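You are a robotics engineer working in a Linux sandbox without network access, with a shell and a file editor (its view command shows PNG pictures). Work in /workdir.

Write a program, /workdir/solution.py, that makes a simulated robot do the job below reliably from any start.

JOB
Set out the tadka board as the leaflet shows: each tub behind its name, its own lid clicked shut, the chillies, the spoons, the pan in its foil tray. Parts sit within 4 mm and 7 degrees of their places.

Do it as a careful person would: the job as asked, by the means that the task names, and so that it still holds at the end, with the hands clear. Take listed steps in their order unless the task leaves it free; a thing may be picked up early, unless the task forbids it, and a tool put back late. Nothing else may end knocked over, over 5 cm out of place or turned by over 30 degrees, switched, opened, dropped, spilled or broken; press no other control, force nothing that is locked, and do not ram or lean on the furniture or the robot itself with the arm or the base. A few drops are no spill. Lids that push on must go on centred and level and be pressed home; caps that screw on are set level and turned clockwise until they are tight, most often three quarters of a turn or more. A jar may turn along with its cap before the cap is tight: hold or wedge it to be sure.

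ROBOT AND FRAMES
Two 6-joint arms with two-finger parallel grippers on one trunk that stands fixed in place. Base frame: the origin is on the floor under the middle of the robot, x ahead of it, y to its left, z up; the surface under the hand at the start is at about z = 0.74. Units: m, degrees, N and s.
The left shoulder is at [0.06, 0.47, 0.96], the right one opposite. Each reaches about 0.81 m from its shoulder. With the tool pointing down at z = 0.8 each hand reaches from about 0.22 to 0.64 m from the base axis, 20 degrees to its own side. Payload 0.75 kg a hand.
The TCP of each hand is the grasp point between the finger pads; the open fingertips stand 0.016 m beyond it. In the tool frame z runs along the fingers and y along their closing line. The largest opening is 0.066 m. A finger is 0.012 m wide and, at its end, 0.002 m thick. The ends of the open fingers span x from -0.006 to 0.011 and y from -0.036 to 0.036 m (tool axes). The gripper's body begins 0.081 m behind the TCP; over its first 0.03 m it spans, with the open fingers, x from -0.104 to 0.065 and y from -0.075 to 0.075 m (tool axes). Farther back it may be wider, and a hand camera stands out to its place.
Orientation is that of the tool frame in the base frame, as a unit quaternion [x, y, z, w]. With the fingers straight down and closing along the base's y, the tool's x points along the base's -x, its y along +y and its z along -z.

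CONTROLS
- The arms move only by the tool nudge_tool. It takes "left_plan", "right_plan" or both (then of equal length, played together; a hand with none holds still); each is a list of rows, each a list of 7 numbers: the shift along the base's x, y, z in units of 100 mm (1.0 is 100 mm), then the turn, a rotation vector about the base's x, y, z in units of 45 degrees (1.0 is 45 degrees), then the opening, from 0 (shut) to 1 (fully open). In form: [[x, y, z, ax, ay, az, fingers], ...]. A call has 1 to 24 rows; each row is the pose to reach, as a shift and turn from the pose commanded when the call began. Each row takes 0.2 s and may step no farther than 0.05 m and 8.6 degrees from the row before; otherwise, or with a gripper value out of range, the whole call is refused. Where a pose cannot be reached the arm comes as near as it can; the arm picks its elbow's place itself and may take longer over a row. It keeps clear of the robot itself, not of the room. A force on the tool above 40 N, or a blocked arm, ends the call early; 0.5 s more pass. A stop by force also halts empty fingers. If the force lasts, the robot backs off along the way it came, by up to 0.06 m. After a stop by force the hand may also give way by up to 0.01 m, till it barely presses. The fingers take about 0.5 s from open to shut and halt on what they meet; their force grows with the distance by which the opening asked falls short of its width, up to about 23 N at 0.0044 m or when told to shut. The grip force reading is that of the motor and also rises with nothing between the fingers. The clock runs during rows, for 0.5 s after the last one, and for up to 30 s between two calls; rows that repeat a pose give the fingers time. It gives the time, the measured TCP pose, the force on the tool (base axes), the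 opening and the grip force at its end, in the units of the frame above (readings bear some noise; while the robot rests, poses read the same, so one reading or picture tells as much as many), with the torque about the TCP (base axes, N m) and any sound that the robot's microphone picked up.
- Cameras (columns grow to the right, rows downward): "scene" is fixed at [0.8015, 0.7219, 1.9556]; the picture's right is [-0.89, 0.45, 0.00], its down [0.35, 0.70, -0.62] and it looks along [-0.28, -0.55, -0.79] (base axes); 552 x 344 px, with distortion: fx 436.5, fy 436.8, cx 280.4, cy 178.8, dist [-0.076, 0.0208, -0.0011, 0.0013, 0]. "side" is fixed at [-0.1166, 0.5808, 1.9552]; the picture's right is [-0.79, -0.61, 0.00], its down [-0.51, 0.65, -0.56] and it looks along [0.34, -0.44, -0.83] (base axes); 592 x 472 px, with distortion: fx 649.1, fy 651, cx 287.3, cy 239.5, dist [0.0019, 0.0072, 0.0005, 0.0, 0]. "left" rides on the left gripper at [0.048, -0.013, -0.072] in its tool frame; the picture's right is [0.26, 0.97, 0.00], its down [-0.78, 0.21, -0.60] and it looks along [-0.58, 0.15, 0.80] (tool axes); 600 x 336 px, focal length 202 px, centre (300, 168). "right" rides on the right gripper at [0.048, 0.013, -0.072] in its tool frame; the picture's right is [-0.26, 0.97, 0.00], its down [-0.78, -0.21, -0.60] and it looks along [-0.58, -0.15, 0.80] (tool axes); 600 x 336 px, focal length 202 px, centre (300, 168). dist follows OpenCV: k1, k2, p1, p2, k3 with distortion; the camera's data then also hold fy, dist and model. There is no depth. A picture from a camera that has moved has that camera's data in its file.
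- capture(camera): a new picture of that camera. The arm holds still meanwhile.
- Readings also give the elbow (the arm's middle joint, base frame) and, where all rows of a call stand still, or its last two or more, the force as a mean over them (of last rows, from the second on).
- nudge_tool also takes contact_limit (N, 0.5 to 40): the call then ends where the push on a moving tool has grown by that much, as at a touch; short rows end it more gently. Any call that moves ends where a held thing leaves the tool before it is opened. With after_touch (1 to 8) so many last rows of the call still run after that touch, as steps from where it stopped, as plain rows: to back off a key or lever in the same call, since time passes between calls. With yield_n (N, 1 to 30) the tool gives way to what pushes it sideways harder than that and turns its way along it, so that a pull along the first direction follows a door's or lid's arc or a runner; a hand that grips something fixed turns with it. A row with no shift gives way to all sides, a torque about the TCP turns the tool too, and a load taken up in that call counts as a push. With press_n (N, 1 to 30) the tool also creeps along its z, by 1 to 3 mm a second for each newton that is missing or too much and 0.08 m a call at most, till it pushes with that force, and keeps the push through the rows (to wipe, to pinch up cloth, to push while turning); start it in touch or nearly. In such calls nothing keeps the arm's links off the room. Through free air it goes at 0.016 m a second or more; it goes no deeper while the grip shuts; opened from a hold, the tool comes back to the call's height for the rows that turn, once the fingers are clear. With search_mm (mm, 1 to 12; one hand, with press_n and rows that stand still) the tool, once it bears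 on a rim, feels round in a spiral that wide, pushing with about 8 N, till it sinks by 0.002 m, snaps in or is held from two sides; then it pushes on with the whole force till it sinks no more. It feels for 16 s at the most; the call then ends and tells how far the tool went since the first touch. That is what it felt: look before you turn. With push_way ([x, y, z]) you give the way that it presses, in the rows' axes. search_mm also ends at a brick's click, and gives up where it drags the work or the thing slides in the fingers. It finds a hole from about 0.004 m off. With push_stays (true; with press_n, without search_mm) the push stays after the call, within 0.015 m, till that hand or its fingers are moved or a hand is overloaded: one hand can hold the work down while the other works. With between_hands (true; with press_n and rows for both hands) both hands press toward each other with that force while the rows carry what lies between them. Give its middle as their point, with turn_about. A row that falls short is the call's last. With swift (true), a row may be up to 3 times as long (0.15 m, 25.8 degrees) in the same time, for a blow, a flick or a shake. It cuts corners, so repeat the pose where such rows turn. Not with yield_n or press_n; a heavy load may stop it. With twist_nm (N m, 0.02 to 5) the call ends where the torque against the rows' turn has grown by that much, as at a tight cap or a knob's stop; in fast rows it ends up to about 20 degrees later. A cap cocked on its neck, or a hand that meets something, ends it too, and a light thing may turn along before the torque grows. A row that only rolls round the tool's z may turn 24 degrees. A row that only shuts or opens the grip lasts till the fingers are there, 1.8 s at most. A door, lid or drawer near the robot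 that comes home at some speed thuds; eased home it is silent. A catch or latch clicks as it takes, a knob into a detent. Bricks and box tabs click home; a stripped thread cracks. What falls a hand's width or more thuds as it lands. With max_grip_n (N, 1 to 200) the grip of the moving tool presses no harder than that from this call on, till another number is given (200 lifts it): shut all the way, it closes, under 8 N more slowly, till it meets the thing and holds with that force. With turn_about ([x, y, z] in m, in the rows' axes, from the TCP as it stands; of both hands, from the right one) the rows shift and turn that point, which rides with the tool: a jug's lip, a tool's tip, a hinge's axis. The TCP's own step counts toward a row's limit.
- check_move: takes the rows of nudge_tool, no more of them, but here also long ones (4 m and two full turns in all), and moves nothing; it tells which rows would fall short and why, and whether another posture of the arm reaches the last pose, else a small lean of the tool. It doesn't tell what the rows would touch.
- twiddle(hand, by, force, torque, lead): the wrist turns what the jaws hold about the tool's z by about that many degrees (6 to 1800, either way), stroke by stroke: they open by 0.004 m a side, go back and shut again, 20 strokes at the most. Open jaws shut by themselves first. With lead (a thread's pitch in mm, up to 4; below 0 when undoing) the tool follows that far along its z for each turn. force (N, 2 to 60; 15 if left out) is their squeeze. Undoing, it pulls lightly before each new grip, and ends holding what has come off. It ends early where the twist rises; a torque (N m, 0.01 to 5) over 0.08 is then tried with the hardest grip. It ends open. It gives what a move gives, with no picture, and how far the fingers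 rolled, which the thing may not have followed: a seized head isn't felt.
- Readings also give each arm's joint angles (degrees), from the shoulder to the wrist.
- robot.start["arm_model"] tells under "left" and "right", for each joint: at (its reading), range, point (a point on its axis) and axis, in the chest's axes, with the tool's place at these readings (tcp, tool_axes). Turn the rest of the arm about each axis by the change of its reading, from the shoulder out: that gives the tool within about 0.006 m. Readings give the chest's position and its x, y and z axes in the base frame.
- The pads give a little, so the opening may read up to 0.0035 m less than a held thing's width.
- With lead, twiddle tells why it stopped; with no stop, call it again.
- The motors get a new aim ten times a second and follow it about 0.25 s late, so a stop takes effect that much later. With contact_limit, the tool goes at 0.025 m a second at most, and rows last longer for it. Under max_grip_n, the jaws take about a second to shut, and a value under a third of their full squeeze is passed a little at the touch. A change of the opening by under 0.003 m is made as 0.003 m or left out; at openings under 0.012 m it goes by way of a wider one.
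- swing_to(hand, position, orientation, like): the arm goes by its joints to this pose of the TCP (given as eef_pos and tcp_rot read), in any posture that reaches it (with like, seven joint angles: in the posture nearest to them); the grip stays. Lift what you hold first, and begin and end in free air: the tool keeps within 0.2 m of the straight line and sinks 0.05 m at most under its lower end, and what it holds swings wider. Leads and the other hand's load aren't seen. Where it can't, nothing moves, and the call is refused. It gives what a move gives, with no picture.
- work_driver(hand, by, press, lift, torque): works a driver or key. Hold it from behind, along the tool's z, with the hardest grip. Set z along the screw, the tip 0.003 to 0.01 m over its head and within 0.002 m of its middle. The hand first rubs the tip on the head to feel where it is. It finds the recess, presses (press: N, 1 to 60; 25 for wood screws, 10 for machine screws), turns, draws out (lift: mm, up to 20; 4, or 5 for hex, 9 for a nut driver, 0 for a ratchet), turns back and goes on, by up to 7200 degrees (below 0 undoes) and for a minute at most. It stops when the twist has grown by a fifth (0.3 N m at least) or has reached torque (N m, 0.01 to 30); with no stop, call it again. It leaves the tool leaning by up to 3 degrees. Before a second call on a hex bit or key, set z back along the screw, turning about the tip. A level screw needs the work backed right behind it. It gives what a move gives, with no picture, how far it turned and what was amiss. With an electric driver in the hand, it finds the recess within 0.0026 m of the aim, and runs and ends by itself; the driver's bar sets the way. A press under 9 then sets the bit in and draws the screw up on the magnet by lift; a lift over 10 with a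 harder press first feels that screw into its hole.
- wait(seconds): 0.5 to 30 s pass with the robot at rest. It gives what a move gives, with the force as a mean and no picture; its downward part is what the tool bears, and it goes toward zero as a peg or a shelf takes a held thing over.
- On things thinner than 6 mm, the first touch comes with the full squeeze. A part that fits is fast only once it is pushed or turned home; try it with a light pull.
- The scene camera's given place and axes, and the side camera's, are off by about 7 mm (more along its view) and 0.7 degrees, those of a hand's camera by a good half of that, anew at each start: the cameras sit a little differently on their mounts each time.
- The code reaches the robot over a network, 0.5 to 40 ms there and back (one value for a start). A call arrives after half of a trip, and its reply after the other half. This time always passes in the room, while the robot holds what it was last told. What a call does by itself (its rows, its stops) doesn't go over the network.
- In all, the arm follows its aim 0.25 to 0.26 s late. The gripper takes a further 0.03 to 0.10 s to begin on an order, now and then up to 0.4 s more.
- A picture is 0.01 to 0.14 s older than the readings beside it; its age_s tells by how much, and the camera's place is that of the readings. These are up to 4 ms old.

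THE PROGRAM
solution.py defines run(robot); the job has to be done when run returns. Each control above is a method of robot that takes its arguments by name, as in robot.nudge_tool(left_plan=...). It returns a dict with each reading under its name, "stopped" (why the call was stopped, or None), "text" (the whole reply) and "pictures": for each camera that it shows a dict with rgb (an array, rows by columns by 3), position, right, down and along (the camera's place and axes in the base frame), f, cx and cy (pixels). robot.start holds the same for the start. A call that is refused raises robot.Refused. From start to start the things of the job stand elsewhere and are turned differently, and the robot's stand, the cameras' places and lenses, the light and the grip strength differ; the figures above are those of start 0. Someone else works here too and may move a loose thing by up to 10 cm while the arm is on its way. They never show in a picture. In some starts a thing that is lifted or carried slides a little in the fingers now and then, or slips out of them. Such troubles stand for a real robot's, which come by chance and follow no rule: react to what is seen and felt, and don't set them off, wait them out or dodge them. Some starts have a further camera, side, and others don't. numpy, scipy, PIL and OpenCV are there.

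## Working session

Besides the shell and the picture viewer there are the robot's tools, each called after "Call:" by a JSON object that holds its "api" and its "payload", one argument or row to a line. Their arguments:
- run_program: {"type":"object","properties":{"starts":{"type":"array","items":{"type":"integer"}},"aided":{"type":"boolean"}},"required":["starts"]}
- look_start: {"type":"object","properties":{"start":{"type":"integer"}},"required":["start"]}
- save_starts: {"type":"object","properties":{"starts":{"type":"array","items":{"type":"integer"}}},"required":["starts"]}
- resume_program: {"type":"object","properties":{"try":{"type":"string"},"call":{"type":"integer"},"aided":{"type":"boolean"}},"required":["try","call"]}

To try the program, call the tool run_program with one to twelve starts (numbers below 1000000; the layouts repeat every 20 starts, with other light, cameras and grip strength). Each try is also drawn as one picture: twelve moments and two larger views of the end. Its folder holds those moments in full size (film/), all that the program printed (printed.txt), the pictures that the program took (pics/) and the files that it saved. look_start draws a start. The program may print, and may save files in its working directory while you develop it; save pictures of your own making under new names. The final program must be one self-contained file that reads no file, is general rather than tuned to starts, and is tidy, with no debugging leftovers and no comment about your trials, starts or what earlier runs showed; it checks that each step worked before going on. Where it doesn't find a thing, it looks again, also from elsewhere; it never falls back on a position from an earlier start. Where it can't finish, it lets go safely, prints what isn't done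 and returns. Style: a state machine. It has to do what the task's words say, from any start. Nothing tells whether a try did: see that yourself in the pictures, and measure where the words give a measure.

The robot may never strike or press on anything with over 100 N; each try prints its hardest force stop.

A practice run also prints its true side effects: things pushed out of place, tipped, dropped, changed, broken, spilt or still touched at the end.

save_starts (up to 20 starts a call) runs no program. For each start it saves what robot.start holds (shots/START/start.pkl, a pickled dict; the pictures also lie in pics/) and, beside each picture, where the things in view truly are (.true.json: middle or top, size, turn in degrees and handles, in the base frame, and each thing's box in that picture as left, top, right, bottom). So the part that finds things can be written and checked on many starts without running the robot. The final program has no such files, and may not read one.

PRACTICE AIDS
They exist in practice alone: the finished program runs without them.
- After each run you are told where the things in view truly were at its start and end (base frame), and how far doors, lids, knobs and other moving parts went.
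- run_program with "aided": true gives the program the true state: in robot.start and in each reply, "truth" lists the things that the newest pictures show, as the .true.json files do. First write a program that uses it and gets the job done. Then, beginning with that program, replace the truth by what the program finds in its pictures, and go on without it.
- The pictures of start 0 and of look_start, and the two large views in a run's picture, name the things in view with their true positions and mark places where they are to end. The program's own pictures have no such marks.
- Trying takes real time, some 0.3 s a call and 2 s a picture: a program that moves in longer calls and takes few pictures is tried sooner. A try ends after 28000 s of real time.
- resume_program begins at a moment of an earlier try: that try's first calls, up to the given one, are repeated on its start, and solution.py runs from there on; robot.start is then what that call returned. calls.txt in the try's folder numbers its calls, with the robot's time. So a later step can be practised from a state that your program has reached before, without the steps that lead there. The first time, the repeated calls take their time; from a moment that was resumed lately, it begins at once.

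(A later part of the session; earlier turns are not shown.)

```bash
cd /workdir/dev; cat util.py; python3 calls.py 075_start82 352 374 mustard | cut -c1-200
```

```text
import sys,os,glob,json,pickle,subprocess,time
subprocess.run([sys.executable,'/workdir/dev/build.py'])
sys.path.insert(0,'/workdir/dev')
from lib import *
np.set_printoptions(precision=2,suppress=True,linewidth=170)
def shot(s): return pickle.load(open(f'/workdir/shots/{s}/start.pkl','rb'))
def shot_truth(s): return json.load(open(f'/workdir/shots/{s}/pics/000_scene.true.json'))['things']
def cam_pose(c): return pose(c['position'],Rotation.from_matrix(np.array([c['right'],c['down'],c['along']]).T).as_matrix())
def read_pose(h,r): return pose(r[h+'_eef_pos'],Rotation.from_quat(r[h+'_tcp_rot']).as_matrix())
def board_truth(t):
    b=[x for x in t if 'board' in x['name']][0]; return pose([*b['centre'][:2],0.766],rot_z(b['yaw']*DEG))
def captures(run):
    """yields (file, camera name, picture, last readings, truth) for each capture of a run"""
    L=pickle.load(open(f'/workdir/runs/{run}/log.pkl','rb')); fs=[f for f in sorted(glob.glob(f'/workdir/runs/{run}/pics/*.png'),key=lambda f:int(os.path.basename(f).split('_')[0])) if not os.path.basename(f).startswith('000_')]
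    last=L[0][2]; k=0
    for n,a,r in L[1:]:
        if 'left_eef_pos' in r: last=r
        if n=='capture':
            c=a['camera']; p=dict(r['pictures'][c]); f=fs[k]; k+=1; assert c in f,(f,c)
            p['rgb']=cv2.imread(f)[...,::-1].copy(); yield os.path.basename(f)[:-4],c,p,last,r.get('truth')
def save(n,im): cv2.imwrite(f'/workdir/view/{n}.png',np.ascontiguousarray(np.clip(im,0,255).astype(np.uint8)[...,::-1]))
def canvas(view,k=1.5,gamma=1.0):
    im=(255*(view.rgb/255)**gamma).astype(np.uint8); return cv2.resize(im,None,fx=k,fy=k,interpolation=cv2.INTER_CUBIC)
def dots(im,uv,k=1.5,col=(0,255,0),r=1):
    for u in np.atleast_2d(uv): cv2.circle(im,tuple(np.rint((u+.5)*k-.5).astype(int).tolist()),r,col,-1)
def text(im,t,y=14): cv2.putText(im,t,(3,y),0,.45,(0,0,0),3); cv2.putText(im,t,(3,y),0,.45,(255,255,0),1)
def sheet(n,ims,cols):
    H=max(i.shape[0] for i in ims);W=max(i.shape[1] for i in ims)
    ims=[cv2.copyMakeBorder(i,0,H-i.shape[0],0,W-i.shape[1],0) for i in ims]
    while len(ims)%cols: ims.append(np.zeros_like(ims[0]))
    save(n,np.vstack([np.hstack(ims[i:i+cols]) for i in range(0,len(ims),cols)]))
def readq(h,r):
    a=np.radians(r[h+'_joint angles'])[[0,1,3,4,5,6]]
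    return a*[-1,1,1,-1,1,-1] if h=='left' else a
def plot(series,w=300,h=200,title='',ylim=None,marks=True):
    im=np.full((h,w,3),255,np.uint8); cols=[(0,0,255),(255,0,0),(0,160,0),(200,120,0),(150,0,200),(0,0,0)]
    series=[np.c_[np.arange(len(s)),s] if np.ndim(s)==1 else np.array(s) for s in series]; a=np.vstack(series); lo,hi=a.min(0),a.max(0)+1e-9
    if ylim: lo[1],hi[1]=ylim
    for s,c in zip(series,cols):
        p=np.rint(((s-lo)/(hi-lo)*[1,-1]+[0,1])*[w-10,h-24]+[5,18]).astype(np.int32)
        if marks!='only': cv2.polylines(im,[p],False,c)
        if marks:
            for u in p: cv2.circle(im,tuple(u.tolist()),1,c,-1)
    cv2.putText(im,f'{title} [{lo[1]:.2f},{hi[1]:.2f}]',(3,12),0,.4,(0,0,0)); cv2.rectangle(im,(0,0),(w-1,h-1),(180,180,180)); return im
def load_cal(run):
    rec,state,cov,mounts=pickle.load(open(f'/workdir/runs/{run}/rec.pkl','rb'))
    cal=Calibration.__new__(Calibration); cal.state,cal.covariance,cal.mounts=state,cov,mounts; return rec,cal
def refine_shape(items,x0,sd,reaches=(8,6,4,3,2,1.5),thr=.04,quiet=False):
    """items(x) -> list of (view, outline in world, keep-mask or None). Gauss-Newton on edge offsets."""
    x=np.array(x0,float); sd=np.array(sd,float)
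    for reach in reaches:
        base=items(x); J=[];r=[];A=[]
        for v,o,k in base:
            off,ac=find_edges(v,o,reach); ok=np.isfinite(off)&v.shows(v.project(o.points))&(True if k is None else k); A.append((ok,ac,v.project(o.points))); r.append(off[ok])
        r=np.concatenate(r)
        for i in range(len(x)):
            d=np.zeros(len(x)); d[i]=sd[i]*1e-3+1e-12
            J.append(np.concatenate([(((v.project(o.points)-p)*ac).sum(1))[ok] for (v,o,_),(ok,ac,p) in zip(items(x+d),A)])/1e-3)
        J=np.array(J).T; u=(x-x0)/sd; s=np.zeros(len(x)); sc=max(.4,reach/4)
        for _ in range(6):
            e=r-J@s; W=J.T/(1+(e/sc)**2)/(4*sc*sc); H=W@J+np.eye(len(x)); s=np.linalg.solve(H,W@r-u)
        x=x+s*sd
    if not quiet: print('n',len(r),'median |e|',np.median(abs(e)).round(3),'in .8',(abs(e)<.8).mean().round(2))
    return x,np.sqrt(np.diag(np.linalg.inv(H)))*sd
def views(run,tag=None):
    rec,cal=load_cal(run); out=[]
    for r,c in zip(rec,captures(run)):
        if tag is None or r[0]==tag:
            v=View(c[2],cal.camera(r[1],r[2]),r[1],r[2]); v.tool=cal.tool(r[1],r[2]); v.name=c[0]; v.truth=c[4]; cover_fingers(v,v.tool,r[3]); out.append(v)
    return out
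def upright(im): return np.ascontiguousarray(im[::-1,::-1])
def closeup(v,p,size,px=400,gamma=.8,up=UP):
    """a virtual camera aimed at p; returns the picture and a function that projects into it"""
    p=np.array(p,float); z=unit(p-v.eye); x=unit(np.cross(z,up)); y=np.cross(z,x); f=px*norm(p-v.eye)/size; R=np.array([x,y,z]).T
    g=(np.stack(np.meshgrid(np.arange(px),np.arange(px)),-1)-px/2)/f; P=v.eye+np.concatenate([g,np.ones((px,px,1))],-1)@R.T
    im=(255*(v.sample(v.rgb,v.project(P),cv2.INTER_CUBIC,cv2.BORDER_CONSTANT).clip(0,255)/255)**gamma).astype(np.uint8)
    def proj(Q): l=(np.asarray(Q)-v.eye)@R; return l[...,:2]/l[...,2:]*f+px/2
    return im,proj
def planeview(v,T,x0,x1,y0,y1,k=4,gamma=.8,grid=10):
    """the picture laid on the xy plane of T (mm), y up"""
    X,Y=np.meshgrid(np.arange(x0*k,x1*k)/k,np.arange(y1*k,y0*k,-1)/k); P=apply(T,np.stack([X,Y,0*X],-1)*MM)
    im=(255*(np.clip(v.sample(v.rgb,v.project(P),cv2.INTER_CUBIC,cv2.BORDER_CONSTANT),0,255)/255)**gamma).astype(np.uint8)
    if grid:
        o=im.copy()
        for t in range(-400,400,grid):
            c=(255,0,0) if t%50==0 else (0,200,0); cv2.line(o,(int((t-x0)*k),0),(int((t-x0)*k),9999),c); cv2.line(o,(0,int((y1-t)*k)),(9999,int((y1-t)*k)),c)
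        im=cv2.addWeighted(im,.75,o,.25,0)
        for t in range(-400,400,50): cv2.putText(im,str(t),(int((t-x0)*k),12),0,.4,(0,0,255)); cv2.putText(im,str(t),(2,int((y1-t)*k)),0,.4,(0,0,255))
    return im
COL=dict(ghee='yellow',hing='green',cumin='red',mustard='black',garlic='white',turmeric='blue')
def make(name):
    if 'tub' in name: return Tub(COL[name.split()[0]])
    if 'lid' in name: return Lid(Tub(name.split()[0]))
    if 'chilli' in name: return Chilli(name,GROOVES[0])
    if 'spoon' in name: return Spoon(name,*dict(large=(SLOTS[0],129.7,20.7,15),medium=(SLOTS[1],117.6,14.4,10.3),small=(SLOTS[2],106.2,9,6))[name.split()[0]])
    if 'foil' in name: return Foil()
    if 'pan' in name: return Pan(Foil())
def truth_pose(t):
    c=np.array(t['centre']); R=rot_z(t['yaw']*DEG); n=t['name']
    if 'spoon' in n:
        if t['tilt']>45: R=R@rot_x(-t['tilt']*DEG)
        return pose(c-R@[0,t['size'][1]/2-.001,t['size'][2]/2],R)
    return pose(c-R@[.0475 if 'pan' in n else 0,0,t['size'][2]/2],R)
def overlay(v,th,place,size,px=300,solids=()):
    c=apply(place,np.vstack(th.clouds).mean(0) if not isinstance(th,Pan) else [.04,0,.03]); im,proj=closeup(v,c,size,px)
    o=th.shape(apply(inverse(place),v.eye)).placed(place); o=o[v.sees(o.points,solids)]
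    if len(o):
        off,_=find_edges(v,o,1.5)
        for p,e in zip(proj(o.points),off): cv2.circle(im,tuple(np.rint(p).astype(int).tolist()),1,(0,255,0) if abs(e)<.9 else (255,0,255),-1)
    return im
def fit_shape(items,x0,sd,reaches=(6,4,3,2,1.5),thr=.04):
    """items(x) -> list of (view, outline in world); counts may vary with x"""
    x=np.array(x0,float); x0=x.copy(); sd=np.array(sd,float)
    for reach in reaches:
        M=[]
        for v,o in items(x):
            o=o[v.sees(o.points)]; off,ac=find_edges(v,o,reach); ok=np.isfinite(off); M.append((v.project(o.points)+off[:,None]*ac)[ok])
        def res(x):
            r=[]
            for (v,o),m in zip(items(x),M):
                if not len(m): continue
                p,n=v.normals(o); j=((m[:,None]-p)**2).sum(-1).argmin(1); r.append(((m-p[j])*n[j]).sum(1))
            return np.concatenate(r)
        r=res(x); J=np.array([np.clip(res(x-d)-res(x+d),-1,1)/.1 for d in np.diag(sd*.05)]).T
        u=(x-x0)/sd; s=np.zeros(len(x)); sc=max(.4,reach/4)
        for _ in range(6):
            e=r-J@s; W=J.T/(1+(e/sc)**2)/(4*sc*sc); H=W@J+np.eye(len(x)); s=np.linalg.solve(H,W@r-u)
        x=x+s*sd
    print('n',len(r),'median |e|',np.median(abs(e)).round(3),'in .9',(abs(e)<.9).mean().round(2))
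    return x,np.sqrt(np.diag(np.linalg.inv(H)))*sd
def seen_as(v,shape,place): return (v,shape(apply(inverse(place),v.eye)).placed(place))
def near_views(V,p,d,n=9): return sorted([v for v in V if v.shows(v.project(p)) and norm(v.eye-p)<d],key=lambda v:norm(v.eye-p))[:n]
def pics(run,ns,name='p',cols=3,k=1.0,gamma=.8,crop=None):
    C=list(captures(run)); ims=[]
    for n in ns:
        im=upright((255*(C[n-1][2]['rgb']/255)**gamma).astype(np.uint8))
        if crop: im=im[crop[1]:crop[3],crop[0]:crop[2]]
        im=cv2.resize(im,None,fx=k,fy=k,interpolation=cv2.INTER_CUBIC); text(im,str(n)); ims.append(im)
    sheet(name,ims,cols)
_CAP={}
def rec(run):
    """calibrated views of a traced run, numbered from 1 as in log.txt"""
    if len(run)==3: run=os.path.basename(glob.glob(f'/workdir/runs/{run}_*')[0])
    if run not in _CAP: _CAP[run]=(pickle.load(open(f'/workdir/runs/{run}/rec.pkl','rb')),pickle.load(open(f'/workdir/runs/{run}/log.pkl','rb')),[f for f in sorted(glob.glob(f'/workdir/runs/{run}/pics/*.png'),key=lambda f:int(os.path.basename(f).split('_')[0])) if not os.path.basename(f).startswith('000_')])
    return _CAP[run]
def vw(run,n,cal=None):
    R,L,F=rec(run); r=R[n-1]; p=dict(L[r['call']][2]['pictures'][r['hand']]); p['rgb']=cv2.imread(F[n-1-len(R)])[...,::-1].copy()
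    v=View(p,r['camera'] if cal is None else cal.camera(r['hand'],r['q']),r['hand'],r['q']); v.tool=r['tool'] if cal is None else cal.tool(r['hand'],r['q']); v.r=r; v.n=n; v.width=r['width']; cover_fingers(v,v.tool,r['width']); return v
def snap(run,k):
    import io,zlib,lib
    S=pickle.load(open(glob.glob(f'/workdir/runs/{run}*/snap.pkl')[0],'rb')); s=S[k]
    U=type('U',(pickle.Unpickler,),{'persistent_load':lambda s,p: None if p=='@robot' else p[1] if isinstance(p,tuple) else getattr(lib,p)})
    j=Job.__new__(Job); j.__dict__.update(U(io.BytesIO(zlib.decompress(s[3]))).load()); return j
def unroll(v,place,k=2,kz=3,gamma=.7,span=110):
    a=np.arange(-span*k,span*k)/k*DEG-math.pi/2; z=np.arange(44*kz,8*kz,-1)/kz*MM
    P=apply(place,20.75*MM*bearings(a)[None]+z[:,None,None]*UP); im=v.sample(v.rgb,v.project(P),cv2.INTER_CUBIC,cv2.BORDER_CONSTANT)
    ok=((v.eye-P)*(bearings(a)@place[:3,:3].T)[None]).sum(-1)>0; im=im*(ok&v.shows(v.project(P)))[...,None]
    im=(255*(np.clip(im/np.percentile(im.max(2),99),0,1))**gamma).astype(np.uint8)
    for t in(-57,0,57): im[:5,(t+span)*k]=(255,0,255); im[-5:,(t+span)*k]=(255,0,255)
    return im
def tool_at(cal,h,r):
    a=Arm.__new__(Arm); a.hand=h; a.clicked=False; a.read(r); return cal.tool(h,a.q)
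def truth_of(r,name):
    return next((t for t in r.get('truth') or [] if name in t['name']),None)
352 r 1 d [-0.1  1.2 10.5] pos [ 454.6 -268.2  768.2] F [3.5, 1.9, -2.5] w 57.8 g 0.1 [427. -96. 776.] -91.0 0  
353 r 1 d [0.4 1.8 2.9] pos [ 454.8 -267.9  770.8] F [2.6, 0.6, -1.8] w 57.8 g 0.2 [427. -96. 776.] -91.0 0  
354 r 2 d [0. 0. 0.] pos [ 454.9 -267.3  771.6] F [1.5, -0.1, 0.0] w 46.6 g 31.8 [427. -96. 776.] -91.0 0  
355 r 3 d [ 2.1  1.2 21.9] pos [ 455.1 -267.8  791. ] F [-0.6, -0.3, -3.0] w 46.6 g 32.2 [427. -96. 776.] -91.0 0  
356 r 24 d [-19.7 101.2  26.1] pos [ 439.9 -165.6  828.1] F [-2.8, -1.9, -0.2] w 46.6 g 32.5 [427. -96. 776.] -91.0 0  
357 r 16 d [-13.6  71.4  10.9] pos [427.2 -93.4 838.6] F [-3.6, -3.8, -0.3] w 46.6 g 32.1 [427. -96. 776.] -91.0 0  
358 capture
359 r 1 d [ 2.4  0.1 -9.7] pos [427.8 -92.5 827.6] F [-4.6, -3.3, -0.1] w 46.6 g 31.5 [427. -96. 776.] -91.0 0  
360 r 1 d [ 2.3  2.2 13.1] pos [429.8 -89.7 834.2] F [-2.4, -3.2, -0.4] w 46.6 g 31.5 [427. -96. 776.] -91.0 0  
361 r 1 d [-1.8 -1.8 -2.7] pos [428.3 -91.1 828.7] F [5.6, 4.5, -0.8] w 46.6 g 32.1 [427. -96. 776.] -91.0 0  
362 r 1 d [-0.1 -0.2  3.1] pos [428.1 -91.9 828.2] F [5.3, 5.6, -1.2] w 46.6 g 31.7 [427. -96. 776.] -91.0 0  
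363 capture
364 r 3 d [ -2.9  -1.2 -29.8] pos [428.7 -92.8 819.3] F [-1.0, -1.0, 7.5] w 46.6 g 31.9 [427. -95. 776.] -91.0 0  
365 r 2 d [0. 0. 0.] pos [428.9 -93.4 815.5] F [0.4, -0.4, 0.3] w 57.5 g 0.0 [428. -96. 776.] -90.0 0  
366 r 4 d [15.1  0.3 59.5] pos [439.3 -91.2 865.4] F [-2.9, -3.1, -0.1] w 57.5 g 0.0 [428. -96. 776.] -90.0 0  
367 r 1 d [0. 0. 0.] pos [439.9 -91.2 869.5] F [-5.0, -3.6, -1.1] w 65.6 g 0.1 [428. -96. 776.] -90.0 0  
368 capture
369 r 24 d [-39.8  -0.8  15.3] pos [402.2 -95.2 877.2] F [3.4, 3.1, -1.3] w 65.6 g 0.0 [428. -96. 776.] -90.0 0  
370 r 11 d [-19.7   0.4 -13.1] pos [382.1 -95.4 873.9] F [-2.3, -3.3, -0.2] w 65.6 g 0.0 [428. -96. 776.] -90.0 0  
371 capture
372 r 17 d [ 51.8 -44.4   2.6] pos [ 432.3 -137.4  875.9] F [-2.6, -2.3, -0.7] w 65.6 g 0.1 [428. -96. 776.] -90.0 0  
373 capture
374 r 17 d [-119.8   45.1   40. ] pos [314.1 -93.8 917.1] F [-1.3, -3.5, -0.2] w 65.6 g 0.0 [428. -96. 776.] -90.0 0  
```

```bash
cd /workdir/dev; cat > b1.py <<'E'
from util import *
run='075_start82'; ims=[]
for n in (42,43,44,45,46,47,50,52,83,84,85,86,87):
    v=vw(run,n); t=Tub('black'); P=v.r['board']@t.goal
    im,proj=closeup(v,apply(P,[0,0,.035]),.1,280,gamma=.55); text(im,str(n))
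    for z in (47.7,):
        for p in proj(apply(P,rings((20.75,z),count=24))): cv2.circle(im,tuple(np.rint(p).astype(int).tolist()),1,(0,255,0),-1)
    ims.append(im)
sheet('p',ims,5)
E
python3 b1.py
```

```text
(no output)
```

View /workdir/view/p.png

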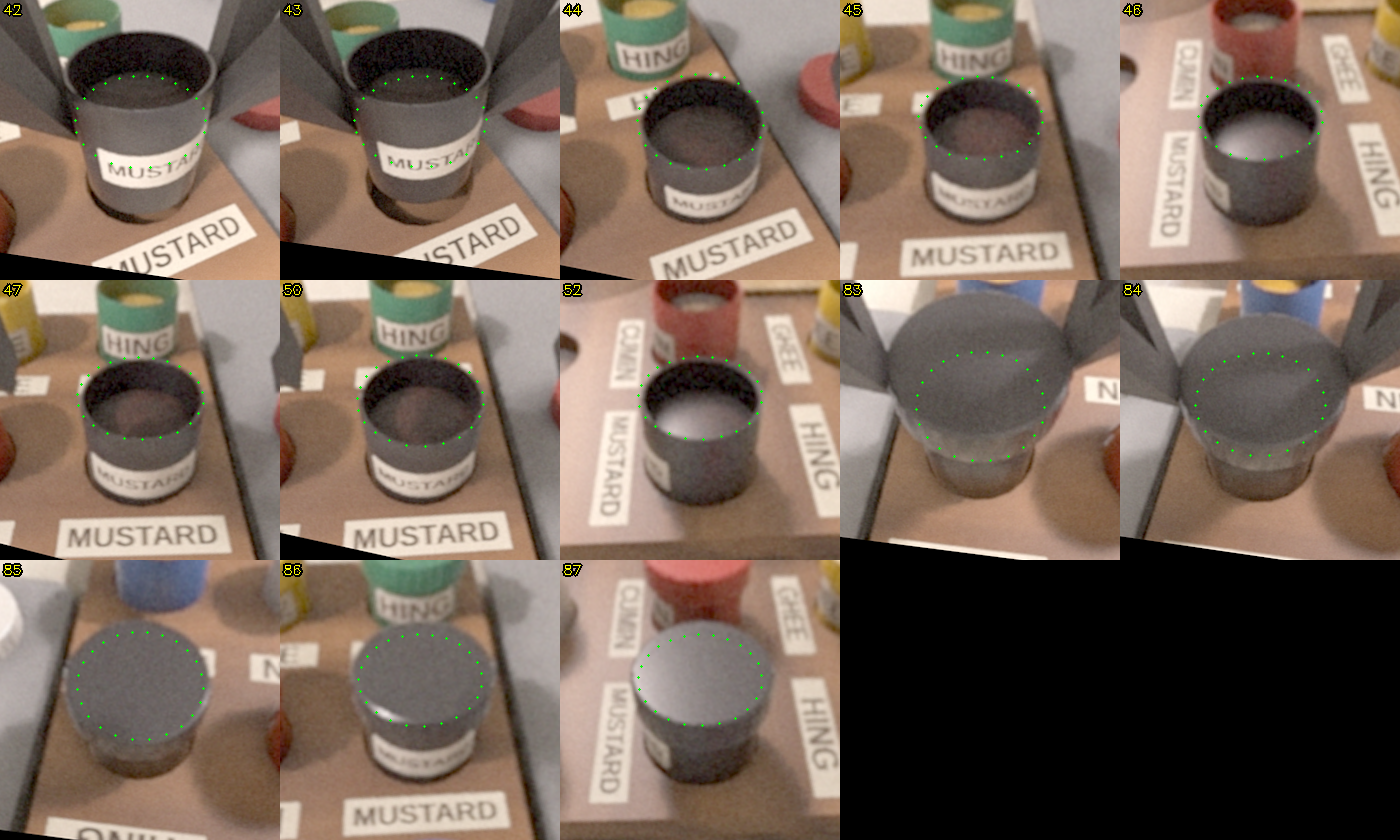

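```bash
cd /workdir; cat src/20_vision.py
```

```text
# ----------------------------------------------------------------------------------------------
# Seeing: the known outline of a thing is fitted to the edges in the hand cameras' pictures.
# ----------------------------------------------------------------------------------------------
@dataclass(frozen=True)
class Paint:
    """The mix of colour channels that rises into a thing, its hues, its saturations and a clear step."""
    channel: tuple = (0.0, 0.6, 0.4)
    hue: tuple = (-180, 180)
    saturation: tuple = (0.0, 1.0)
    contrast: float = 0.12


PLAIN = Paint()
PALE = Paint(saturation=(0.0, 0.2), contrast=0.04)
PAINTS = {"yellow": Paint((0.0, 0.7, -0.7), (37, 60), (0.45, 1.0)),
          "green": Paint((-0.7, 0.7, 0.0), (85, 185), (0.18, 1.0)),
          "red": Paint((0.7, -0.7, 0.0), (-20, 13), (0.4, 1.0)),
          "blue": Paint((-0.7, 0.0, 0.7), (200, 265), (0.2, 1.0)),
          "black": Paint((-0.3, -0.4, -0.3), saturation=(0.0, 0.22)),
          "white": Paint((0.0, 0.4, 0.6), saturation=(0.0, 0.14)),
          "maroon": Paint((0.45, -0.95, 0.5), (-30, 12), (0.15, 0.8), 0.05)}
RISES, FALLS, EITHER = 1.0, -1.0, 0.0


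class Outline:
    """Sample points of edges, each with its direction, its inner side and how the channel steps there."""

    def __init__(self, paint=PLAIN, rows=None):
        self.paint = paint
        self.rows = np.zeros((0, 10)) if rows is None else rows

    points = property(lambda self: self.rows[:, 0:3])
    along = property(lambda self: self.rows[:, 3:6])
    inward = property(lambda self: self.rows[:, 6:9])
    step = property(lambda self: self.rows[:, 9])

    def __len__(self):
        return len(self.rows)

    def __getitem__(self, selection):
        return Outline(self.paint, self.rows[selection])

    def thinned(self, count):
        return self[np.unique(np.linspace(0, len(self) - 1, min(count, len(self))).astype(int))]

    def add(self, points, along, inward, step=EITHER):
        columns = [np.broadcast_to(column, np.shape(points)) for column in (points, along, inward)]
        self.rows = np.vstack([self.rows, np.column_stack([*columns, np.full(len(points), step)])])
        return self

    def line(self, start, end, inward, count, step=EITHER):
        start, end = np.array(start, float), np.array(end, float)
        shares = 0.04 + 0.92 * (np.arange(count)[:, None] + 0.5) / count
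        return self.add(start + shares * (end - start), unit(end - start), inward, step)

    def rectangle(self, x0, x1, y0, y1, z, spacing, step=EITHER):
        across, deep = max(2, round((x1 - x0) / spacing)), max(2, round((y1 - y0) / spacing))
        self.line((x0, y0, z), (x1, y0, z), (0, 1, 0), across, step)
        self.line((x0, y1, z), (x1, y1, z), (0, -1, 0), across, step)
        self.line((x0, y0, z), (x0, y1, z), (1, 0, 0), deep, step)
        return self.line((x1, y0, z), (x1, y1, z), (-1, 0, 0), deep, step)

    def arc(self, centre, radius, count, step=EITHER, middle=0.0, span=2 * math.pi):
        outward = bearings(middle + span * ((np.arange(count) + 0.5) / count - 0.5))
        return self.add(np.array(centre) + radius * outward, np.cross(UP, outward), -outward, step)

    def silhouette(self, clouds, eye, spacing, step=EITHER):
        """Adds the contour, as seen from the eye, of a body made of these convex clouds of points."""
        sight = unit(np.vstack(clouds).mean(0) - eye)
        sideways = unit(np.cross(sight, (0.48, 0.6, 0.64)))
        axes = np.array([sideways, np.cross(sight, sideways), sight]).T

        def flatten(points):
            local = (points - eye) @ axes
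            return local[:, :2] / np.maximum(local[:, 2:], 0.01)

        rings = [cloud[cv2.convexHull(flatten(cloud).astype(np.float32), returnPoints=False)[:, 0]]
                 for cloud in clouds]
        for ring in rings:
            sides = np.roll(ring, -1, 0) - ring
            lengths = np.linalg.norm(np.cross(sides, unit(ring - eye)), axis=1) + 1e-9
            ends = np.cumsum(lengths)
            marks = np.arange(0.5 * spacing, ends[-1], spacing)
            side = np.searchsorted(ends, marks)
            points = ring[side] + sides[side] * (1 - (ends[side] - marks) / lengths[side])[:, None]
            keep = np.ones(len(points), bool)
            for other in (flatten(other) for other in rings if other is not ring):
                edges, offsets = np.roll(other, -1, 0) - other, flatten(points)[:, None] - other
                keep &= (edges[:, 0] * offsets[..., 1] - edges[:, 1] * offsets[..., 0]).min(1) < 0
            self.add(points[keep], unit(sides[side][keep]), unit(ring.mean(0) - points[keep]), step)
        return self

    def placed(self, matrix):
        turn = matrix[:3, :3].T
        return Outline(self.paint, np.column_stack([apply(matrix, self.points), self.along @ turn,
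                                                    self.inward @ turn, self.step]))


class Solid:
    """A box or an upright cylinder that stands on the origin of its pose."""

    def __init__(self, place, size, round_=False):
        self.place, self.size, self.round = place, size, round_
        self.half = np.array(size, float) / 2
        self.local = shifted(inverse(place), [0, 0, -self.half[2]])

    def placed(self, matrix):
        return Solid(matrix @ self.place, self.size, self.round)

    def distance(self, points):
        """How far each point lies outside (below 0: inside)."""
        p = np.abs(apply(self.local, points))
        if self.round:
            gaps = np.stack([np.hypot(p[..., 0], p[..., 1]) - self.half[0], p[..., 2] - self.half[2]], -1)
        else:
            gaps = p - self.half
        return np.linalg.norm(np.maximum(gaps, 0), axis=-1) + np.minimum(gaps.max(-1), 0)

    def hides(self, eye, points, margin):
        """Which points lie behind the solid, grown by margin, as seen from the eye."""
        origin, half = apply(self.local, eye), self.half + margin
        rays = apply(self.local, points) - origin + 1e-9
        low, high = (-half - origin) / rays, (half - origin) / rays
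        enter, leave = np.minimum(low, high), np.maximum(low, high)
        if self.round:
            square = (rays[:, :2] ** 2).sum(1)
            closest = -(rays[:, :2] @ origin[:2]) / square
            chord = closest ** 2 - (origin[:2] @ origin[:2] - half[0] ** 2) / square
            chord = np.sign(chord) * np.sqrt(np.abs(chord))
            enter[:, :2], leave[:, :2] = (closest - chord)[:, None], (closest + chord)[:, None]
        enter, leave = enter.max(1), leave.min(1)
        return (enter < leave) & (enter < 1) & (leave > 0)


class View:
    """A picture with the camera's pose. Its colour cast is taken from the dark grey fingers."""

    def __init__(self, picture, camera, hand=None, q=None):
        self.camera, self.hand, self.q = camera, hand, q
        self.rgb = picture["rgb"].astype(np.float32)
        self.smooth = cv2.GaussianBlur(self.rgb, (0, 0), 0.7)
        colours = self.smooth[::3, ::3].reshape(-1, 3) + 4
        dark = colours[np.argsort(colours.max(1))[:len(colours) // 5]]
        grey = np.median(dark / dark.mean(1, keepdims=True), 0)
        self.hsv = cv2.cvtColor((self.smooth + 4) / grey, cv2.COLOR_RGB2HSV)
        self.focal = float(picture["f"])
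        self.centre = np.array([picture["cx"], picture["cy"]], float) - 0.5
        self.free = np.zeros(self.rgb.shape[:2], np.uint8)
        self.free[2:-2, 2:-2] = 1

    @property
    def eye(self):
        return self.camera[:3, 3]

    def project(self, points):
        local = (np.asarray(points) - self.eye) @ self.camera[:3, :3]
        depth = np.maximum(local[..., 2:], 0.002)
        return np.clip(local[..., :2] / depth * self.focal + self.centre, -8000, 8000)

    @staticmethod
    def sample(image, pixels, how=cv2.INTER_LINEAR, border=cv2.BORDER_REPLICATE):
        flat = pixels.reshape(-1, 2).astype(np.float32)
        grid = np.vstack([flat, np.zeros((256 - len(flat) % 256, 2), np.float32)]).reshape(-1, 256, 2)
        values = cv2.remap(image, grid, None, how, borderMode=border).reshape(-1, *image.shape[2:])
        return values[:len(flat)].reshape(pixels.shape[:-1] + image.shape[2:])

    def shows(self, pixels):
        return self.sample(self.free, pixels, cv2.INTER_NEAREST, cv2.BORDER_CONSTANT) > 0

    def cover(self, points, margin=3):
        """Leaves out the part of the picture that the hull of these points takes up."""
        hull = cv2.convexHull(np.rint(self.project(points)).astype(np.int32))
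        cv2.fillConvexPoly(self.free, hull, 0)
        cv2.polylines(self.free, [hull], True, 0, 2 * margin + 1)

    def painted(self, paint, pixels=None):
        """Which pixels have the paint's colour."""
        hsv = self.hsv if pixels is None else self.sample(self.hsv, pixels, cv2.INTER_NEAREST)
        hue, saturation = (hsv[..., 0] - paint.hue[0]) % 360, hsv[..., 1]
        return ((hue <= paint.hue[1] - paint.hue[0]) & (saturation >= paint.saturation[0])
                & (saturation <= paint.saturation[1]))

    def slopes(self, paint, blur):
        """The steps of the paint's channel to the right and downward, softened for a coarse search."""
        level = cv2.GaussianBlur(np.log(self.rgb + 14) @ np.float32(paint.channel), (0, 0), blur)
        size = 2 * round(1.5 * blur) + 1
        near = cv2.dilate(self.painted(paint).astype(np.uint8), np.ones((size, size), np.uint8)) & self.free
        down, right = np.gradient(level)
        return np.dstack([right, down]) * (near * np.float32(2.5 * blur / paint.contrast))[..., None]

    def normals(self, outline):
        """Where the edge points appear, and the direction across each edge toward its inside."""
        pixels = self.project(outline.points)
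        along = unit(self.project(outline.points + 1e-4 * outline.along) - pixels)
        across = np.c_[along[:, 1], -along[:, 0]]
        inward = self.project(outline.points + 1e-4 * outline.inward) - pixels
        return pixels, across * np.where((across * inward).sum(1) < 0, -1, 1)[:, None]

    def sees(self, points, solids=(), margin=1.5 * MM):
        keep = self.shows(self.project(points)) & ((points - self.eye) @ self.camera[:3, 2] > 0.02)
        for solid in solids:
            keep &= ~solid.hides(self.eye, points, margin)
        return keep


def agreement(slopes, across, step):
    """From 0 to 1, how well coarse slopes answer edges with these normals and steps."""
    rise = slopes[..., 0] * across[..., 0] + slopes[..., 1] * across[..., 1]
    skew = slopes[..., 0] * across[..., 1] - slopes[..., 1] * across[..., 0]
    rise = np.maximum(np.where(step == EITHER, np.abs(rise), rise * np.float32(step)) - np.abs(skew), 0)
    return rise / (rise + 1)


def peaks_of(scores, count):
    """The flat indices of the highest local maxima of a grid of scores."""
    peaks = np.flatnonzero(scores >= cv2.dilate(scores, np.ones((5, 5), np.uint8)))
    return peaks[np.argsort(-scores.ravel()[peaks])[:count]]


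def best_shifts(view, outline, reach, count):
    """The shifts of the outline's image, up to reach pixels, that lay it best on edges."""
    outline = outline.thinned(160)
    pixels, across = view.normals(outline)
    stride = 1 if reach <= 10 else 2
    steps = np.arange(-(reach // stride), reach // stride + 1) * stride
    shifts = np.stack(np.meshgrid(steps, steps), -1)
    slopes = view.sample(view.slopes(outline.paint, 1.3), shifts[:, :, None] + pixels,
                         cv2.INTER_NEAREST, cv2.BORDER_CONSTANT)
    scores = agreement(slopes, across, outline.step).sum(-1) * (1 - 0.1 * (shifts ** 2).sum(-1) / reach ** 2)
    return shifts.reshape(-1, 2)[peaks_of(scores, count)]


def find_edges(view, outline, reach):
    """For each edge point, how far across its edge the picture's edge lies (nan if there is none)."""
    pixels, across = view.normals(outline)
    steps = np.arange(-math.ceil(reach) - 2, math.ceil(reach) + 2.1, 0.5)
    places = pixels[:, None] + steps[:, None] * across[:, None]
    colours = view.sample(view.smooth, places)
    rises, levels = colours[:, 2:] - colours[:, :-2], 0.5 * (colours[:, 2:] + colours[:, :-2]) + 14
    response = (rises / levels) @ outline.paint.channel * view.shows(places[:, 1:-1])
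    signs = np.where(outline.step[:, None] == EITHER, np.sign(response), outline.step[:, None])
    response, steps = response * signs, steps[1:-1]
    here = response[:, 2:-2]
    score = np.tanh(0.6 * here / outline.paint.contrast) * np.exp(-0.5 * (steps[2:-2] / (0.7 * reach)) ** 2)
    score *= (here >= response[:, 3:-1]) & (here > response[:, 1:-3]) & (here > 0.3 * outline.paint.contrast)

    # The edge's exact place is taken from the plain slope: the relative one leans to the darker side.
    rows, best = np.arange(len(outline)), score.argmax(1) + 2
    weights = signs[rows, best, None] * outline.paint.channel / levels[rows, best]
    window = np.einsum("nkc,nc->nk", rises[rows[:, None], best[:, None] + np.arange(-2, 3)], weights)
    top = window[:, 1:4].argmax(1) + 1
    before, here, after = (window[rows, top + k] for k in (-1, 0, 1))
    offset = np.clip(0.25 * (before - after) / np.minimum(before - 2 * here + after, -1e-6), -0.4, 0.4)
    return np.where(score.max(1) > 0, steps[best + top - 2] + offset, np.nan), across


def edge_jacobian(view, points, across, centre):
    """How a twist about the centre moves the points' images along the given directions."""
    local = (points - view.eye) @ view.camera[:3, :3]
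    slant = -(across * local[:, :2]).sum(1) / local[:, 2]
    gradient = (np.c_[across, slant] * view.focal / local[:, 2:]) @ view.camera[:3, :3].T
    return np.c_[np.cross(points - centre, gradient), gradient]


@dataclass
class Fit:
    """A fitted pose, how many edge points were in sight and matched, the spread of its twist,
    and how unlikely it was beforehand."""
    place: np.ndarray
    centre: np.ndarray
    seen: int = 0
    matched: int = 0
    painted: float = 0.0
    covariance: np.ndarray = field(default_factory=lambda: np.eye(6))
    surprise: float = 0.0

    @property
    def share(self):
        return self.matched / max(1, self.seen)

    @property
    def merit(self):
        return self.matched * self.share - self.surprise


def spread(turn, shift):
    """A covariance of a twist from its standard deviations."""
    return np.diag(np.r_[np.broadcast_to(turn, 3), np.broadcast_to(shift, 3)] ** 2 + 1e-14)


def spread_along(axes, degrees, millimetres):
    """The same, from deviations about and along these axes."""
    turn = np.kron(np.eye(2), axes)
    return turn @ spread(np.array(degrees) * DEG, np.array(millimetres) * MM) @ turn.T


def fit_outline(views, shape, guess, prior, centre=None, search=0, solids=(), tries=1):
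    """Fits a thing's pose; shape(eye) is its outline in its own frame. Searches in the first view."""
    centre = guess[:3, 3] if centre is None else centre
    information = np.linalg.inv(prior)

    def in_sight(view, place):
        outline = shape(apply(inverse(place), view.eye)).placed(place)
        return outline[view.sees(outline.points, solids)]

    def refine(twist, reaches):
        for reach in reaches:
            offsets, jacobians, colours = [], [], []
            for view in views:
                outline = in_sight(view, twisted(guess, twist, centre))
                offset, across = find_edges(view, outline, reach)
                offsets.append(offset)
                jacobians.append(edge_jacobian(view, outline.points, across, centre + twist[3:]))
                colours.append(view.painted(outline.paint, view.project(outline.points) + 2.5 * across))
            offsets = np.concatenate(offsets)
            seen, found = len(offsets), np.isfinite(offsets)
            if seen < 8:
                return Fit(guess, centre)
            offsets, jacobian = offsets[found], np.vstack(jacobians)[found]
            step, scale = np.zeros(6), max(0.4, reach / 4)
            for _ in range(4):
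                weighted = jacobian.T / (1 + ((offsets - jacobian @ step) / scale) ** 2) / (4 * scale ** 2)
                normal = weighted @ jacobian + information
                step = np.linalg.solve(normal, weighted @ offsets - information @ twist)
            twist = twist + step
        leeway = np.maximum(0.9, 0.7 * MM * np.linalg.norm(jacobian[:, 3:], axis=1))
        matched = int((np.abs(offsets - jacobian @ step) < leeway).sum())
        return Fit(twisted(guess, twist, centre), centre + twist[3:], seen, matched,
                   np.concatenate(colours).mean(), np.linalg.inv(normal), min(10.0, twist @ information @ twist / 2))

    outline = in_sight(views[0], guess)
    if search == 0 or len(outline) < 8:
        return refine(np.zeros(6), (4, 3, 2.5, 2))
    points = np.repeat(outline.thinned(20).points, 2, 0)
    directions = np.tile(np.eye(2), (len(points) // 2, 1))
    jacobian = edge_jacobian(views[0], points, directions, centre)
    gain = np.linalg.solve(jacobian.T @ jacobian / 25 + information, jacobian.T @ directions / 25)
    reaches = (7, 5, 4, 3, 2, 2) if search > 12 else (4, 3, 2.5, 2, 2)
    fits = [refine(gain @ shift, reaches) for shift in best_shifts(views[0], outline, search, tries)]
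    return max(fits, key=lambda fit: fit.merit)


def sweep(view, slopes, outline, origins, yaws):
    """The summed agreement of the outline set at each origin and yaw, and how much of it is in sight."""
    axes = view.camera[:3, :3]
    cos, sin = (np.float32(f(yaws))[:, None] for f in (np.cos, np.sin))

    def turned(vectors):
        parts = (vectors * (1, 1, 0), np.cross(UP, vectors), vectors * UP)
        level, quarter, upright = (np.float32(part @ axes).T[:, None] for part in parts)
        return level * cos + quarter * sin + upright

    x, y, z = turned(outline.points) + np.float32((origins - view.eye) @ axes).T[:, :, None]
    z = np.maximum(z, 0.002)
    x, y = x / z, y / z
    (ax, ay, az), (ix, iy, iz) = turned(outline.along), turned(outline.inward)
    across = np.stack([ay - y * az, x * az - ax], -1)
    side = np.sign(across[..., 0] * (ix - x * iz) + across[..., 1] * (iy - y * iz))
    across *= (side / (np.hypot(across[..., 0], across[..., 1]) + 1e-6))[..., None]
    pixels = np.clip(np.stack([x, y], -1) * view.focal + np.float32(view.centre), -8000, 8000)
    found = view.sample(slopes, pixels, cv2.INTER_NEAREST, cv2.BORDER_CONSTANT)
    return agreement(found, across, outline.step).mean(1), view.shows(pixels).mean(1)
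```

```bash
cd /workdir/dev; cat b_chilli.py; cat b_survey.py | head -40
```

```text
from util import *
import lib
rng=np.random.default_rng(0); cases=[]
for s in (66,74,55,70,49,61,47,52):
    run=f'074_start{s}'; R,L,F=rec(run); k=0
    for n,r in enumerate(R,1):
        if 'camera' in r and r['part'] and 'chilli' in r['part'] and r['held'] is None and r['width']>.06:
            T=[truth_pose(t) for t in L[r['call']][2].get('truth') or [] if 'chilli' in t['name'] and t['tilt']<4]
            T=[t for t in T if norm(t[:3,3]-apply(r['tool'],FINGERTIP))<.075]
            if T and k<14:
                k+=1; v=vw(run,n)
                for t in T: cases.append((v,t,t[2,3]>.76))
print(len(cases),sum(c[2] for c in cases))
for ch,con in (((.5,-.9,.4),.06),((.3,-1,.7),.1),((.3,-1,.7),.06),((.1,-1,.9),.08),((.4,-1.05,.75),.08),((.4,-1,.6),.04)):
    c=Chilli('c',0); c.paint=Paint(ch,(-30,12),(.15,.8),con); out=[]
    for v,t,b in cases:
        g=twisted(t,np.r_[0,0,rng.normal()*3*DEG,rng.normal(size=2)*1.5*MM,0],t[:3,3]); lee=c.leeway.copy()
        if b: lee[5,5]=(.6*MM)**2
        f=fit_thing(c,g,[v],[],20,lee); d=twist_between(np.eye(4),inverse(t)@f.place)
        out.append((b,f.share,c.accepts(f),f.painted,d[2]/DEG,*d[3:]/MM))
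    o=np.array(out)
    for b in (0,1):
        x=o[o[:,0]==b]; print(ch,'board' if b else 'mat  ','share',np.percentile(x[:,1],[5,50]).round(2),'acc %.2f'%x[:,2].mean(),'paint',np.percentile(x[:,3],[5,50]).round(2),'med',np.median(x[:,4:],0).round(1),'p90',np.percentile(abs(x[:,4:]-np.median(x[:,4:],0)),90,0).round(1))
"""b_survey.py RUN...: redo a run's search offline and compare with the truth"""
from util import *
for run in sys.argv[1:]:
    R,L,F=rec(run); j=snap(run,0); S=pickle.load(open(glob.glob(f'/workdir/runs/{run}*/snap.pkl')[0],'rb')); n=S[0][1]; cal=j.calibration
    vs=[vw(run,k,cal) for k in range(1,n+1)]; sc=Scene(cal); sc.board.place=j.scene.board.place; t0=time.time(); sc.search_all(vs); out=[]
    for a,b in zip(sc.parts,j.scene.parts):
        if a.place is None: out.append(a.name+' MISSING'); continue
        olds=[c for c in j.scene.parts if type(c) is type(a) and (c.name==a.name or isinstance(a,Chilli)) and c.place is not None]
        d=min((twist_between(c.place,a.place) for c in olds),key=lambda d:norm(d[3:]))
        if norm(d[3:])>2*MM or norm(d[:3])>4*DEG: out.append(f'{a.name} {norm(d[3:])/MM:.1f}mm {norm(d[:3])/DEG:.0f}d')
    print(run,f'{time.time()-t0:.0f}s',out)
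```

```bash
cd /workdir/dev; cat > b_black.py <<'E'
"""black tub / lid: share and error for several channels, on the board and on the mat"""
from util import *
colour=sys.argv[1]; spice=SPICES[colour]
rng=np.random.default_rng(0); cases=[]
for run in sorted(glob.glob('/workdir/runs/07[45]_*')):
    run=os.path.basename(run); R,L,F=rec(run); k=collections.Counter(); last=None
    for n,r in enumerate(R,1):
        t=truth_of(L[r['call']][2],spice)
        if 'camera' not in r or t is None or t['tilt']>1 or r['held'] is not None or r['width']<.06: continue
        T=truth_pose(t); onb=T[2,3]>.751
        if norm(T[:3,3]-r['camera'][:3,3])>.26: continue
        lid=r['places'].get(colour+' lid'); lidon=lid is not None and lid[2,3]>.78
        if r['part']==colour+' lid' and not lidon and lid is not None and norm(lid[:3,3]-apply(r['tool'],FINGERTIP))<.09: kind='lid mat'; P=lid
        elif lidon and r['part'] in (colour+' lid',None): kind='lid brd'; P=raised(T,Lid.SEAT)
        elif r['part']==spice+' tub': kind='tub brd' if onb else 'tub mat'; P=T
        else: continue
        if k[kind]>=3: continue
        k[kind]+=1
        sol=[s.placed(p) for nm,p in r['places'].items() if p is not None and 'holder' not in nm and not nm.startswith((colour if 'lid' in kind else spice)) for s in make(nm).body]
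        cases.append((vw(run,n),P,kind,sol,run,n))
print(collections.Counter(c[2] for c in cases))
old=PAINTS[colour]
for ch,con in eval(sys.argv[2]):
    out=[]; rng=np.random.default_rng(0)
    for v,t,kind,sol,run,n in cases:
        c=Tub(colour); c=Lid(c) if 'lid' in kind else c; c.paint=Paint(ch,old.hue,old.saturation,con)
        g=twisted(t,np.r_[0,0,0,rng.normal(size=2)*1.5*MM,0],t[:3,3]); lee=c.leeway.copy()
        if 'brd' in kind: lee[5,5]=(.6*MM)**2
        f=fit_thing(c,g,[v],sol,20,lee); d=(f.place[:3,3]-t[:3,3])/MM
        out.append((f.share,c.accepts(f),f.painted,norm(d[:2]),abs(d[2])))
    o=np.array(out); print(ch,con)
    for kind in ('tub mat','lid mat','tub brd','lid brd'):
        x=o[[c[2]==kind for c in cases]]; print('   ',kind,'share',np.percentile(x[:,0],[3,15,50]).round(2),'acc %.2f'%x[:,1].mean(),'paint',np.percentile(x[:,2],[5,50]).round(2),'err',np.percentile(x[:,3],[50,90,100]).round(1))
E
time python3 b_black.py black "[((-.3,-.4,-.3),.12),((-1,0,0),.12),((-1,-.2,.4),.1),((-1.1,0,.4),.08),((-1,-.4,.7),.08)]"
```

```text
Counter({'lid brd': 59, 'tub brd': 24, 'lid mat': 23, 'tub mat': 20})
(-0.3, -0.4, -0.3) 0.12
    tub mat share [0.77 0.8  0.84] acc 1.00 paint [0.84 0.95] err [ 3.3 10.6 10.6]
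    lid mat share [0.67 0.95 0.98] acc 0.96 paint [1. 1.] err [0.5 1.5 3.1]
    tub brd share [0.41 0.49 0.54] acc 0.75 paint [0.35 0.5 ] err [3.3 5.9 9.6]
    lid brd share [0.43 0.53 0.6 ] acc 0.54 paint [0.81 1.  ] err [ 3.6  8.9 10.7]
(-1, 0, 0) 0.12
    tub mat share [0.76 0.8  0.85] acc 1.00 paint [0.84 0.95] err [ 3.3 10.6 10.6]
    lid mat share [0.73 0.95 0.98] acc 0.96 paint [1. 1.] err [0.5 1.4 3.1]
    tub brd share [0.41 0.5  0.55] acc 0.75 paint [0.35 0.51] err [3.3 6.2 9.7]
    lid brd share [0.5  0.55 0.68] acc 0.75 paint [0.82 1.  ] err [ 3.6  8.8 11.1]
(-1, -0.2, 0.4) 0.1
    tub mat share [0.76 0.77 0.86] acc 1.00 paint [0.84 0.95] err [ 3.3 10.6 10.6]
    lid mat share [0.72 0.95 0.98] acc 0.96 paint [1. 1.] err [0.5 1.4 3.1]
    tub brd share [0.41 0.49 0.56] acc 0.79 paint [0.37 0.5 ] err [3.4 6.  9.7]
    lid brd share [0.49 0.59 0.73] acc 0.85 paint [0.83 1.  ] err [ 3.3  8.8 11.1]
(-1.1, 0, 0.4) 0.08
    tub mat share [0.76 0.77 0.86] acc 1.00 paint [0.84 0.95] err [ 3.3 10.6 10.6]
    lid mat share [0.73 0.95 0.98] acc 0.96 paint [1. 1.] err [0.5 1.4 3.1]
    tub brd share [0.39 0.47 0.56] acc 0.79 paint [0.45 0.52] err [3.1 5.5 9.7]
    lid brd share [0.53 0.61 0.75] acc 0.86 paint [0.83 1.  ] err [ 3.3  8.7 11.2]
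(-1, -0.4, 0.7) 0.08
    tub mat share [0.76 0.79 0.84] acc 1.00 paint [0.84 0.95] err [ 3.3 10.6 10.6]
    lid mat share [0.75 0.95 0.98] acc 0.96 paint [1. 1.] err [0.5 1.4 3.1]
    tub brd share [0.39 0.45 0.59] acc 0.75 paint [0.43 0.52] err [3.4 5.7 9.7]
    lid brd share [0.54 0.61 0.75] acc 0.86 paint [0.83 1.  ] err [ 3.3  8.7 11.2]
real	0m27.847s
user	0m26.760s
sys	0m0.802s
```

```bash
cd /workdir/dev; python3 - <<'E'
s=open('b_black.py').read()
s=s.replace("T=truth_pose(t); onb","tb=truth_of(L[r['call']][2],'board')\n        if tb is None: continue\n        T=r['board']@inverse(board_truth([tb]))@truth_pose(t); onb")
s=s.replace("        cases.append(","        sol+=[s.placed(r['board']) for s in Board('b').body[::2]]\n        cases.append(")
s=s.replace("out.append((f.share,c.accepts(f),f.painted,norm(d[:2]),abs(d[2])))","out.append((f.share,c.accepts(f),f.painted,norm(d[:2]),abs(d[2])))")
open('b_black.py','w').write(s)
E
python3 b_black.py black "[((-.3,-.4,-.3),.12),((-1,-.2,.4),.1),((-1.1,0,.4),.08),((-1,-.4,.7),.08),((-1.3,0,.8),.08)]"; for c in white red yellow; do python3 b_black.py $c "[(old.channel,old.contrast)]"; done
```

```text
Counter({'lid brd': 59, 'tub brd': 24, 'lid mat': 23, 'tub mat': 20})
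(-0.3, -0.4, -0.3) 0.12
    tub mat share [0.75 0.8  0.85] acc 1.00 paint [0.85 0.95] err [1.6 2.6 3.1]
    lid mat share [0.72 0.95 0.98] acc 0.96 paint [1. 1.] err [0.5 1.4 3.1]
    tub brd share [0.64 0.66 0.76] acc 1.00 paint [0.56 0.7 ] err [1.  1.7 2.5]
    lid brd share [0.44 0.52 0.62] acc 0.58 paint [0.84 1.  ] err [1.2 2.6 3.8]
(-1, -0.2, 0.4) 0.1
    tub mat share [0.74 0.79 0.85] acc 1.00 paint [0.85 0.95] err [1.6 2.6 3.2]
    lid mat share [0.75 0.95 0.98] acc 0.96 paint [1. 1.] err [0.5 1.3 3.1]
    tub brd share [0.65 0.67 0.81] acc 1.00 paint [0.62 0.73] err [0.9 1.6 2.2]
    lid brd share [0.49 0.61 0.72] acc 0.88 paint [0.83 1.  ] err [1.1 2.2 3.7]
(-1.1, 0, 0.4) 0.08
    tub mat share [0.75 0.78 0.86] acc 1.00 paint [0.85 0.93] err [1.6 2.6 3.2]
    lid mat share [0.75 0.95 0.98] acc 0.96 paint [1. 1.] err [0.5 1.3 3.1]
    tub brd share [0.63 0.65 0.81] acc 1.00 paint [0.62 0.72] err [0.9 1.5 2. ]
    lid brd share [0.48 0.6  0.77] acc 0.86 paint [0.82 1.  ] err [1.1 2.2 3.6]
(-1, -0.4, 0.7) 0.08
    tub mat share [0.73 0.79 0.86] acc 1.00 paint [0.84 0.93] err [1.6 2.6 3.2]
    lid mat share [0.77 0.95 0.98] acc 0.96 paint [1. 1.] err [0.5 1.4 3.1]
    tub brd share [0.6  0.68 0.84] acc 1.00 paint [0.59 0.73] err [0.8 1.5 2. ]
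    lid brd share [0.49 0.6  0.75] acc 0.85 paint [0.83 1.  ] err [1.1 2.1 3.7]
(-1.3, 0, 0.8) 0.08
    tub mat share [0.73 0.75 0.84] acc 1.00 paint [0.85 0.94] err [1.5 2.6 3.3]
    lid mat share [0.72 0.87 0.98] acc 0.96 paint [1. 1.] err [0.5 1.4 3.1]
    tub brd share [0.54 0.72 0.87] acc 0.96 paint [0.65 0.76] err [0.8 1.3 1.8]
    lid brd share [0.49 0.62 0.79] acc 0.90 paint [0.82 1.  ] err [1.  1.9 3.3]
Counter({'lid brd': 60, 'tub mat': 23, 'lid mat': 22, 'tub brd': 20})
(0.0, 0.4, 0.6) 0.12
    tub mat share [0.57 0.69 0.89] acc 0.96 paint [1. 1.] err [1.8 3.2 4.4]
    lid mat share [0.58 0.92 0.98] acc 0.91 paint [0.38 1.  ] err [0.6 1.4 2.3]
    tub brd share [0.65 0.79 0.89] acc 1.00 paint [0.91 1.  ] err [0.8 1.1 1.3]
    lid brd share [0.74 0.8  0.88] acc 0.88 paint [0.28 1.  ] err [0.7 1.5 1.8]
Counter({'lid brd': 59, 'tub mat': 20, 'tub brd': 20, 'lid mat': 7})
(0.7, -0.7, 0.0) 0.12
    tub mat share [0.84 0.89 0.92] acc 1.00 paint [0.82 0.86] err [1.9 3.4 3.8]
    lid mat share [0.14 0.72 0.98] acc 0.86 paint [0.22 0.98] err [1.  1.7 2.2]
    tub brd share [0.83 0.85 0.88] acc 1.00 paint [0.85 0.91] err [0.6 1.3 1.8]
    lid brd share [0.49 0.71 0.81] acc 0.95 paint [0.77 1.  ] err [1.  3.9 5.3]
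Counter({'lid brd': 59, 'tub brd': 26, 'tub mat': 20, 'lid mat': 1})
(0.0, 0.7, -0.7) 0.12
    tub mat share [0.83 0.85 0.9 ] acc 1.00 paint [0.81 0.86] err [1.5 3.1 3.9]
    lid mat share [0.98 0.98 0.98] acc 1.00 paint [1. 1.] err [1.1 1.1 1.1]
    tub brd share [0.65 0.71 0.8 ] acc 1.00 paint [0.89 0.91] err [1.5 1.9 2.2]
    lid brd share [0.57 0.65 0.76] acc 0.90 paint [0.81 1.  ] err [1.3 2.3 3.9]
```

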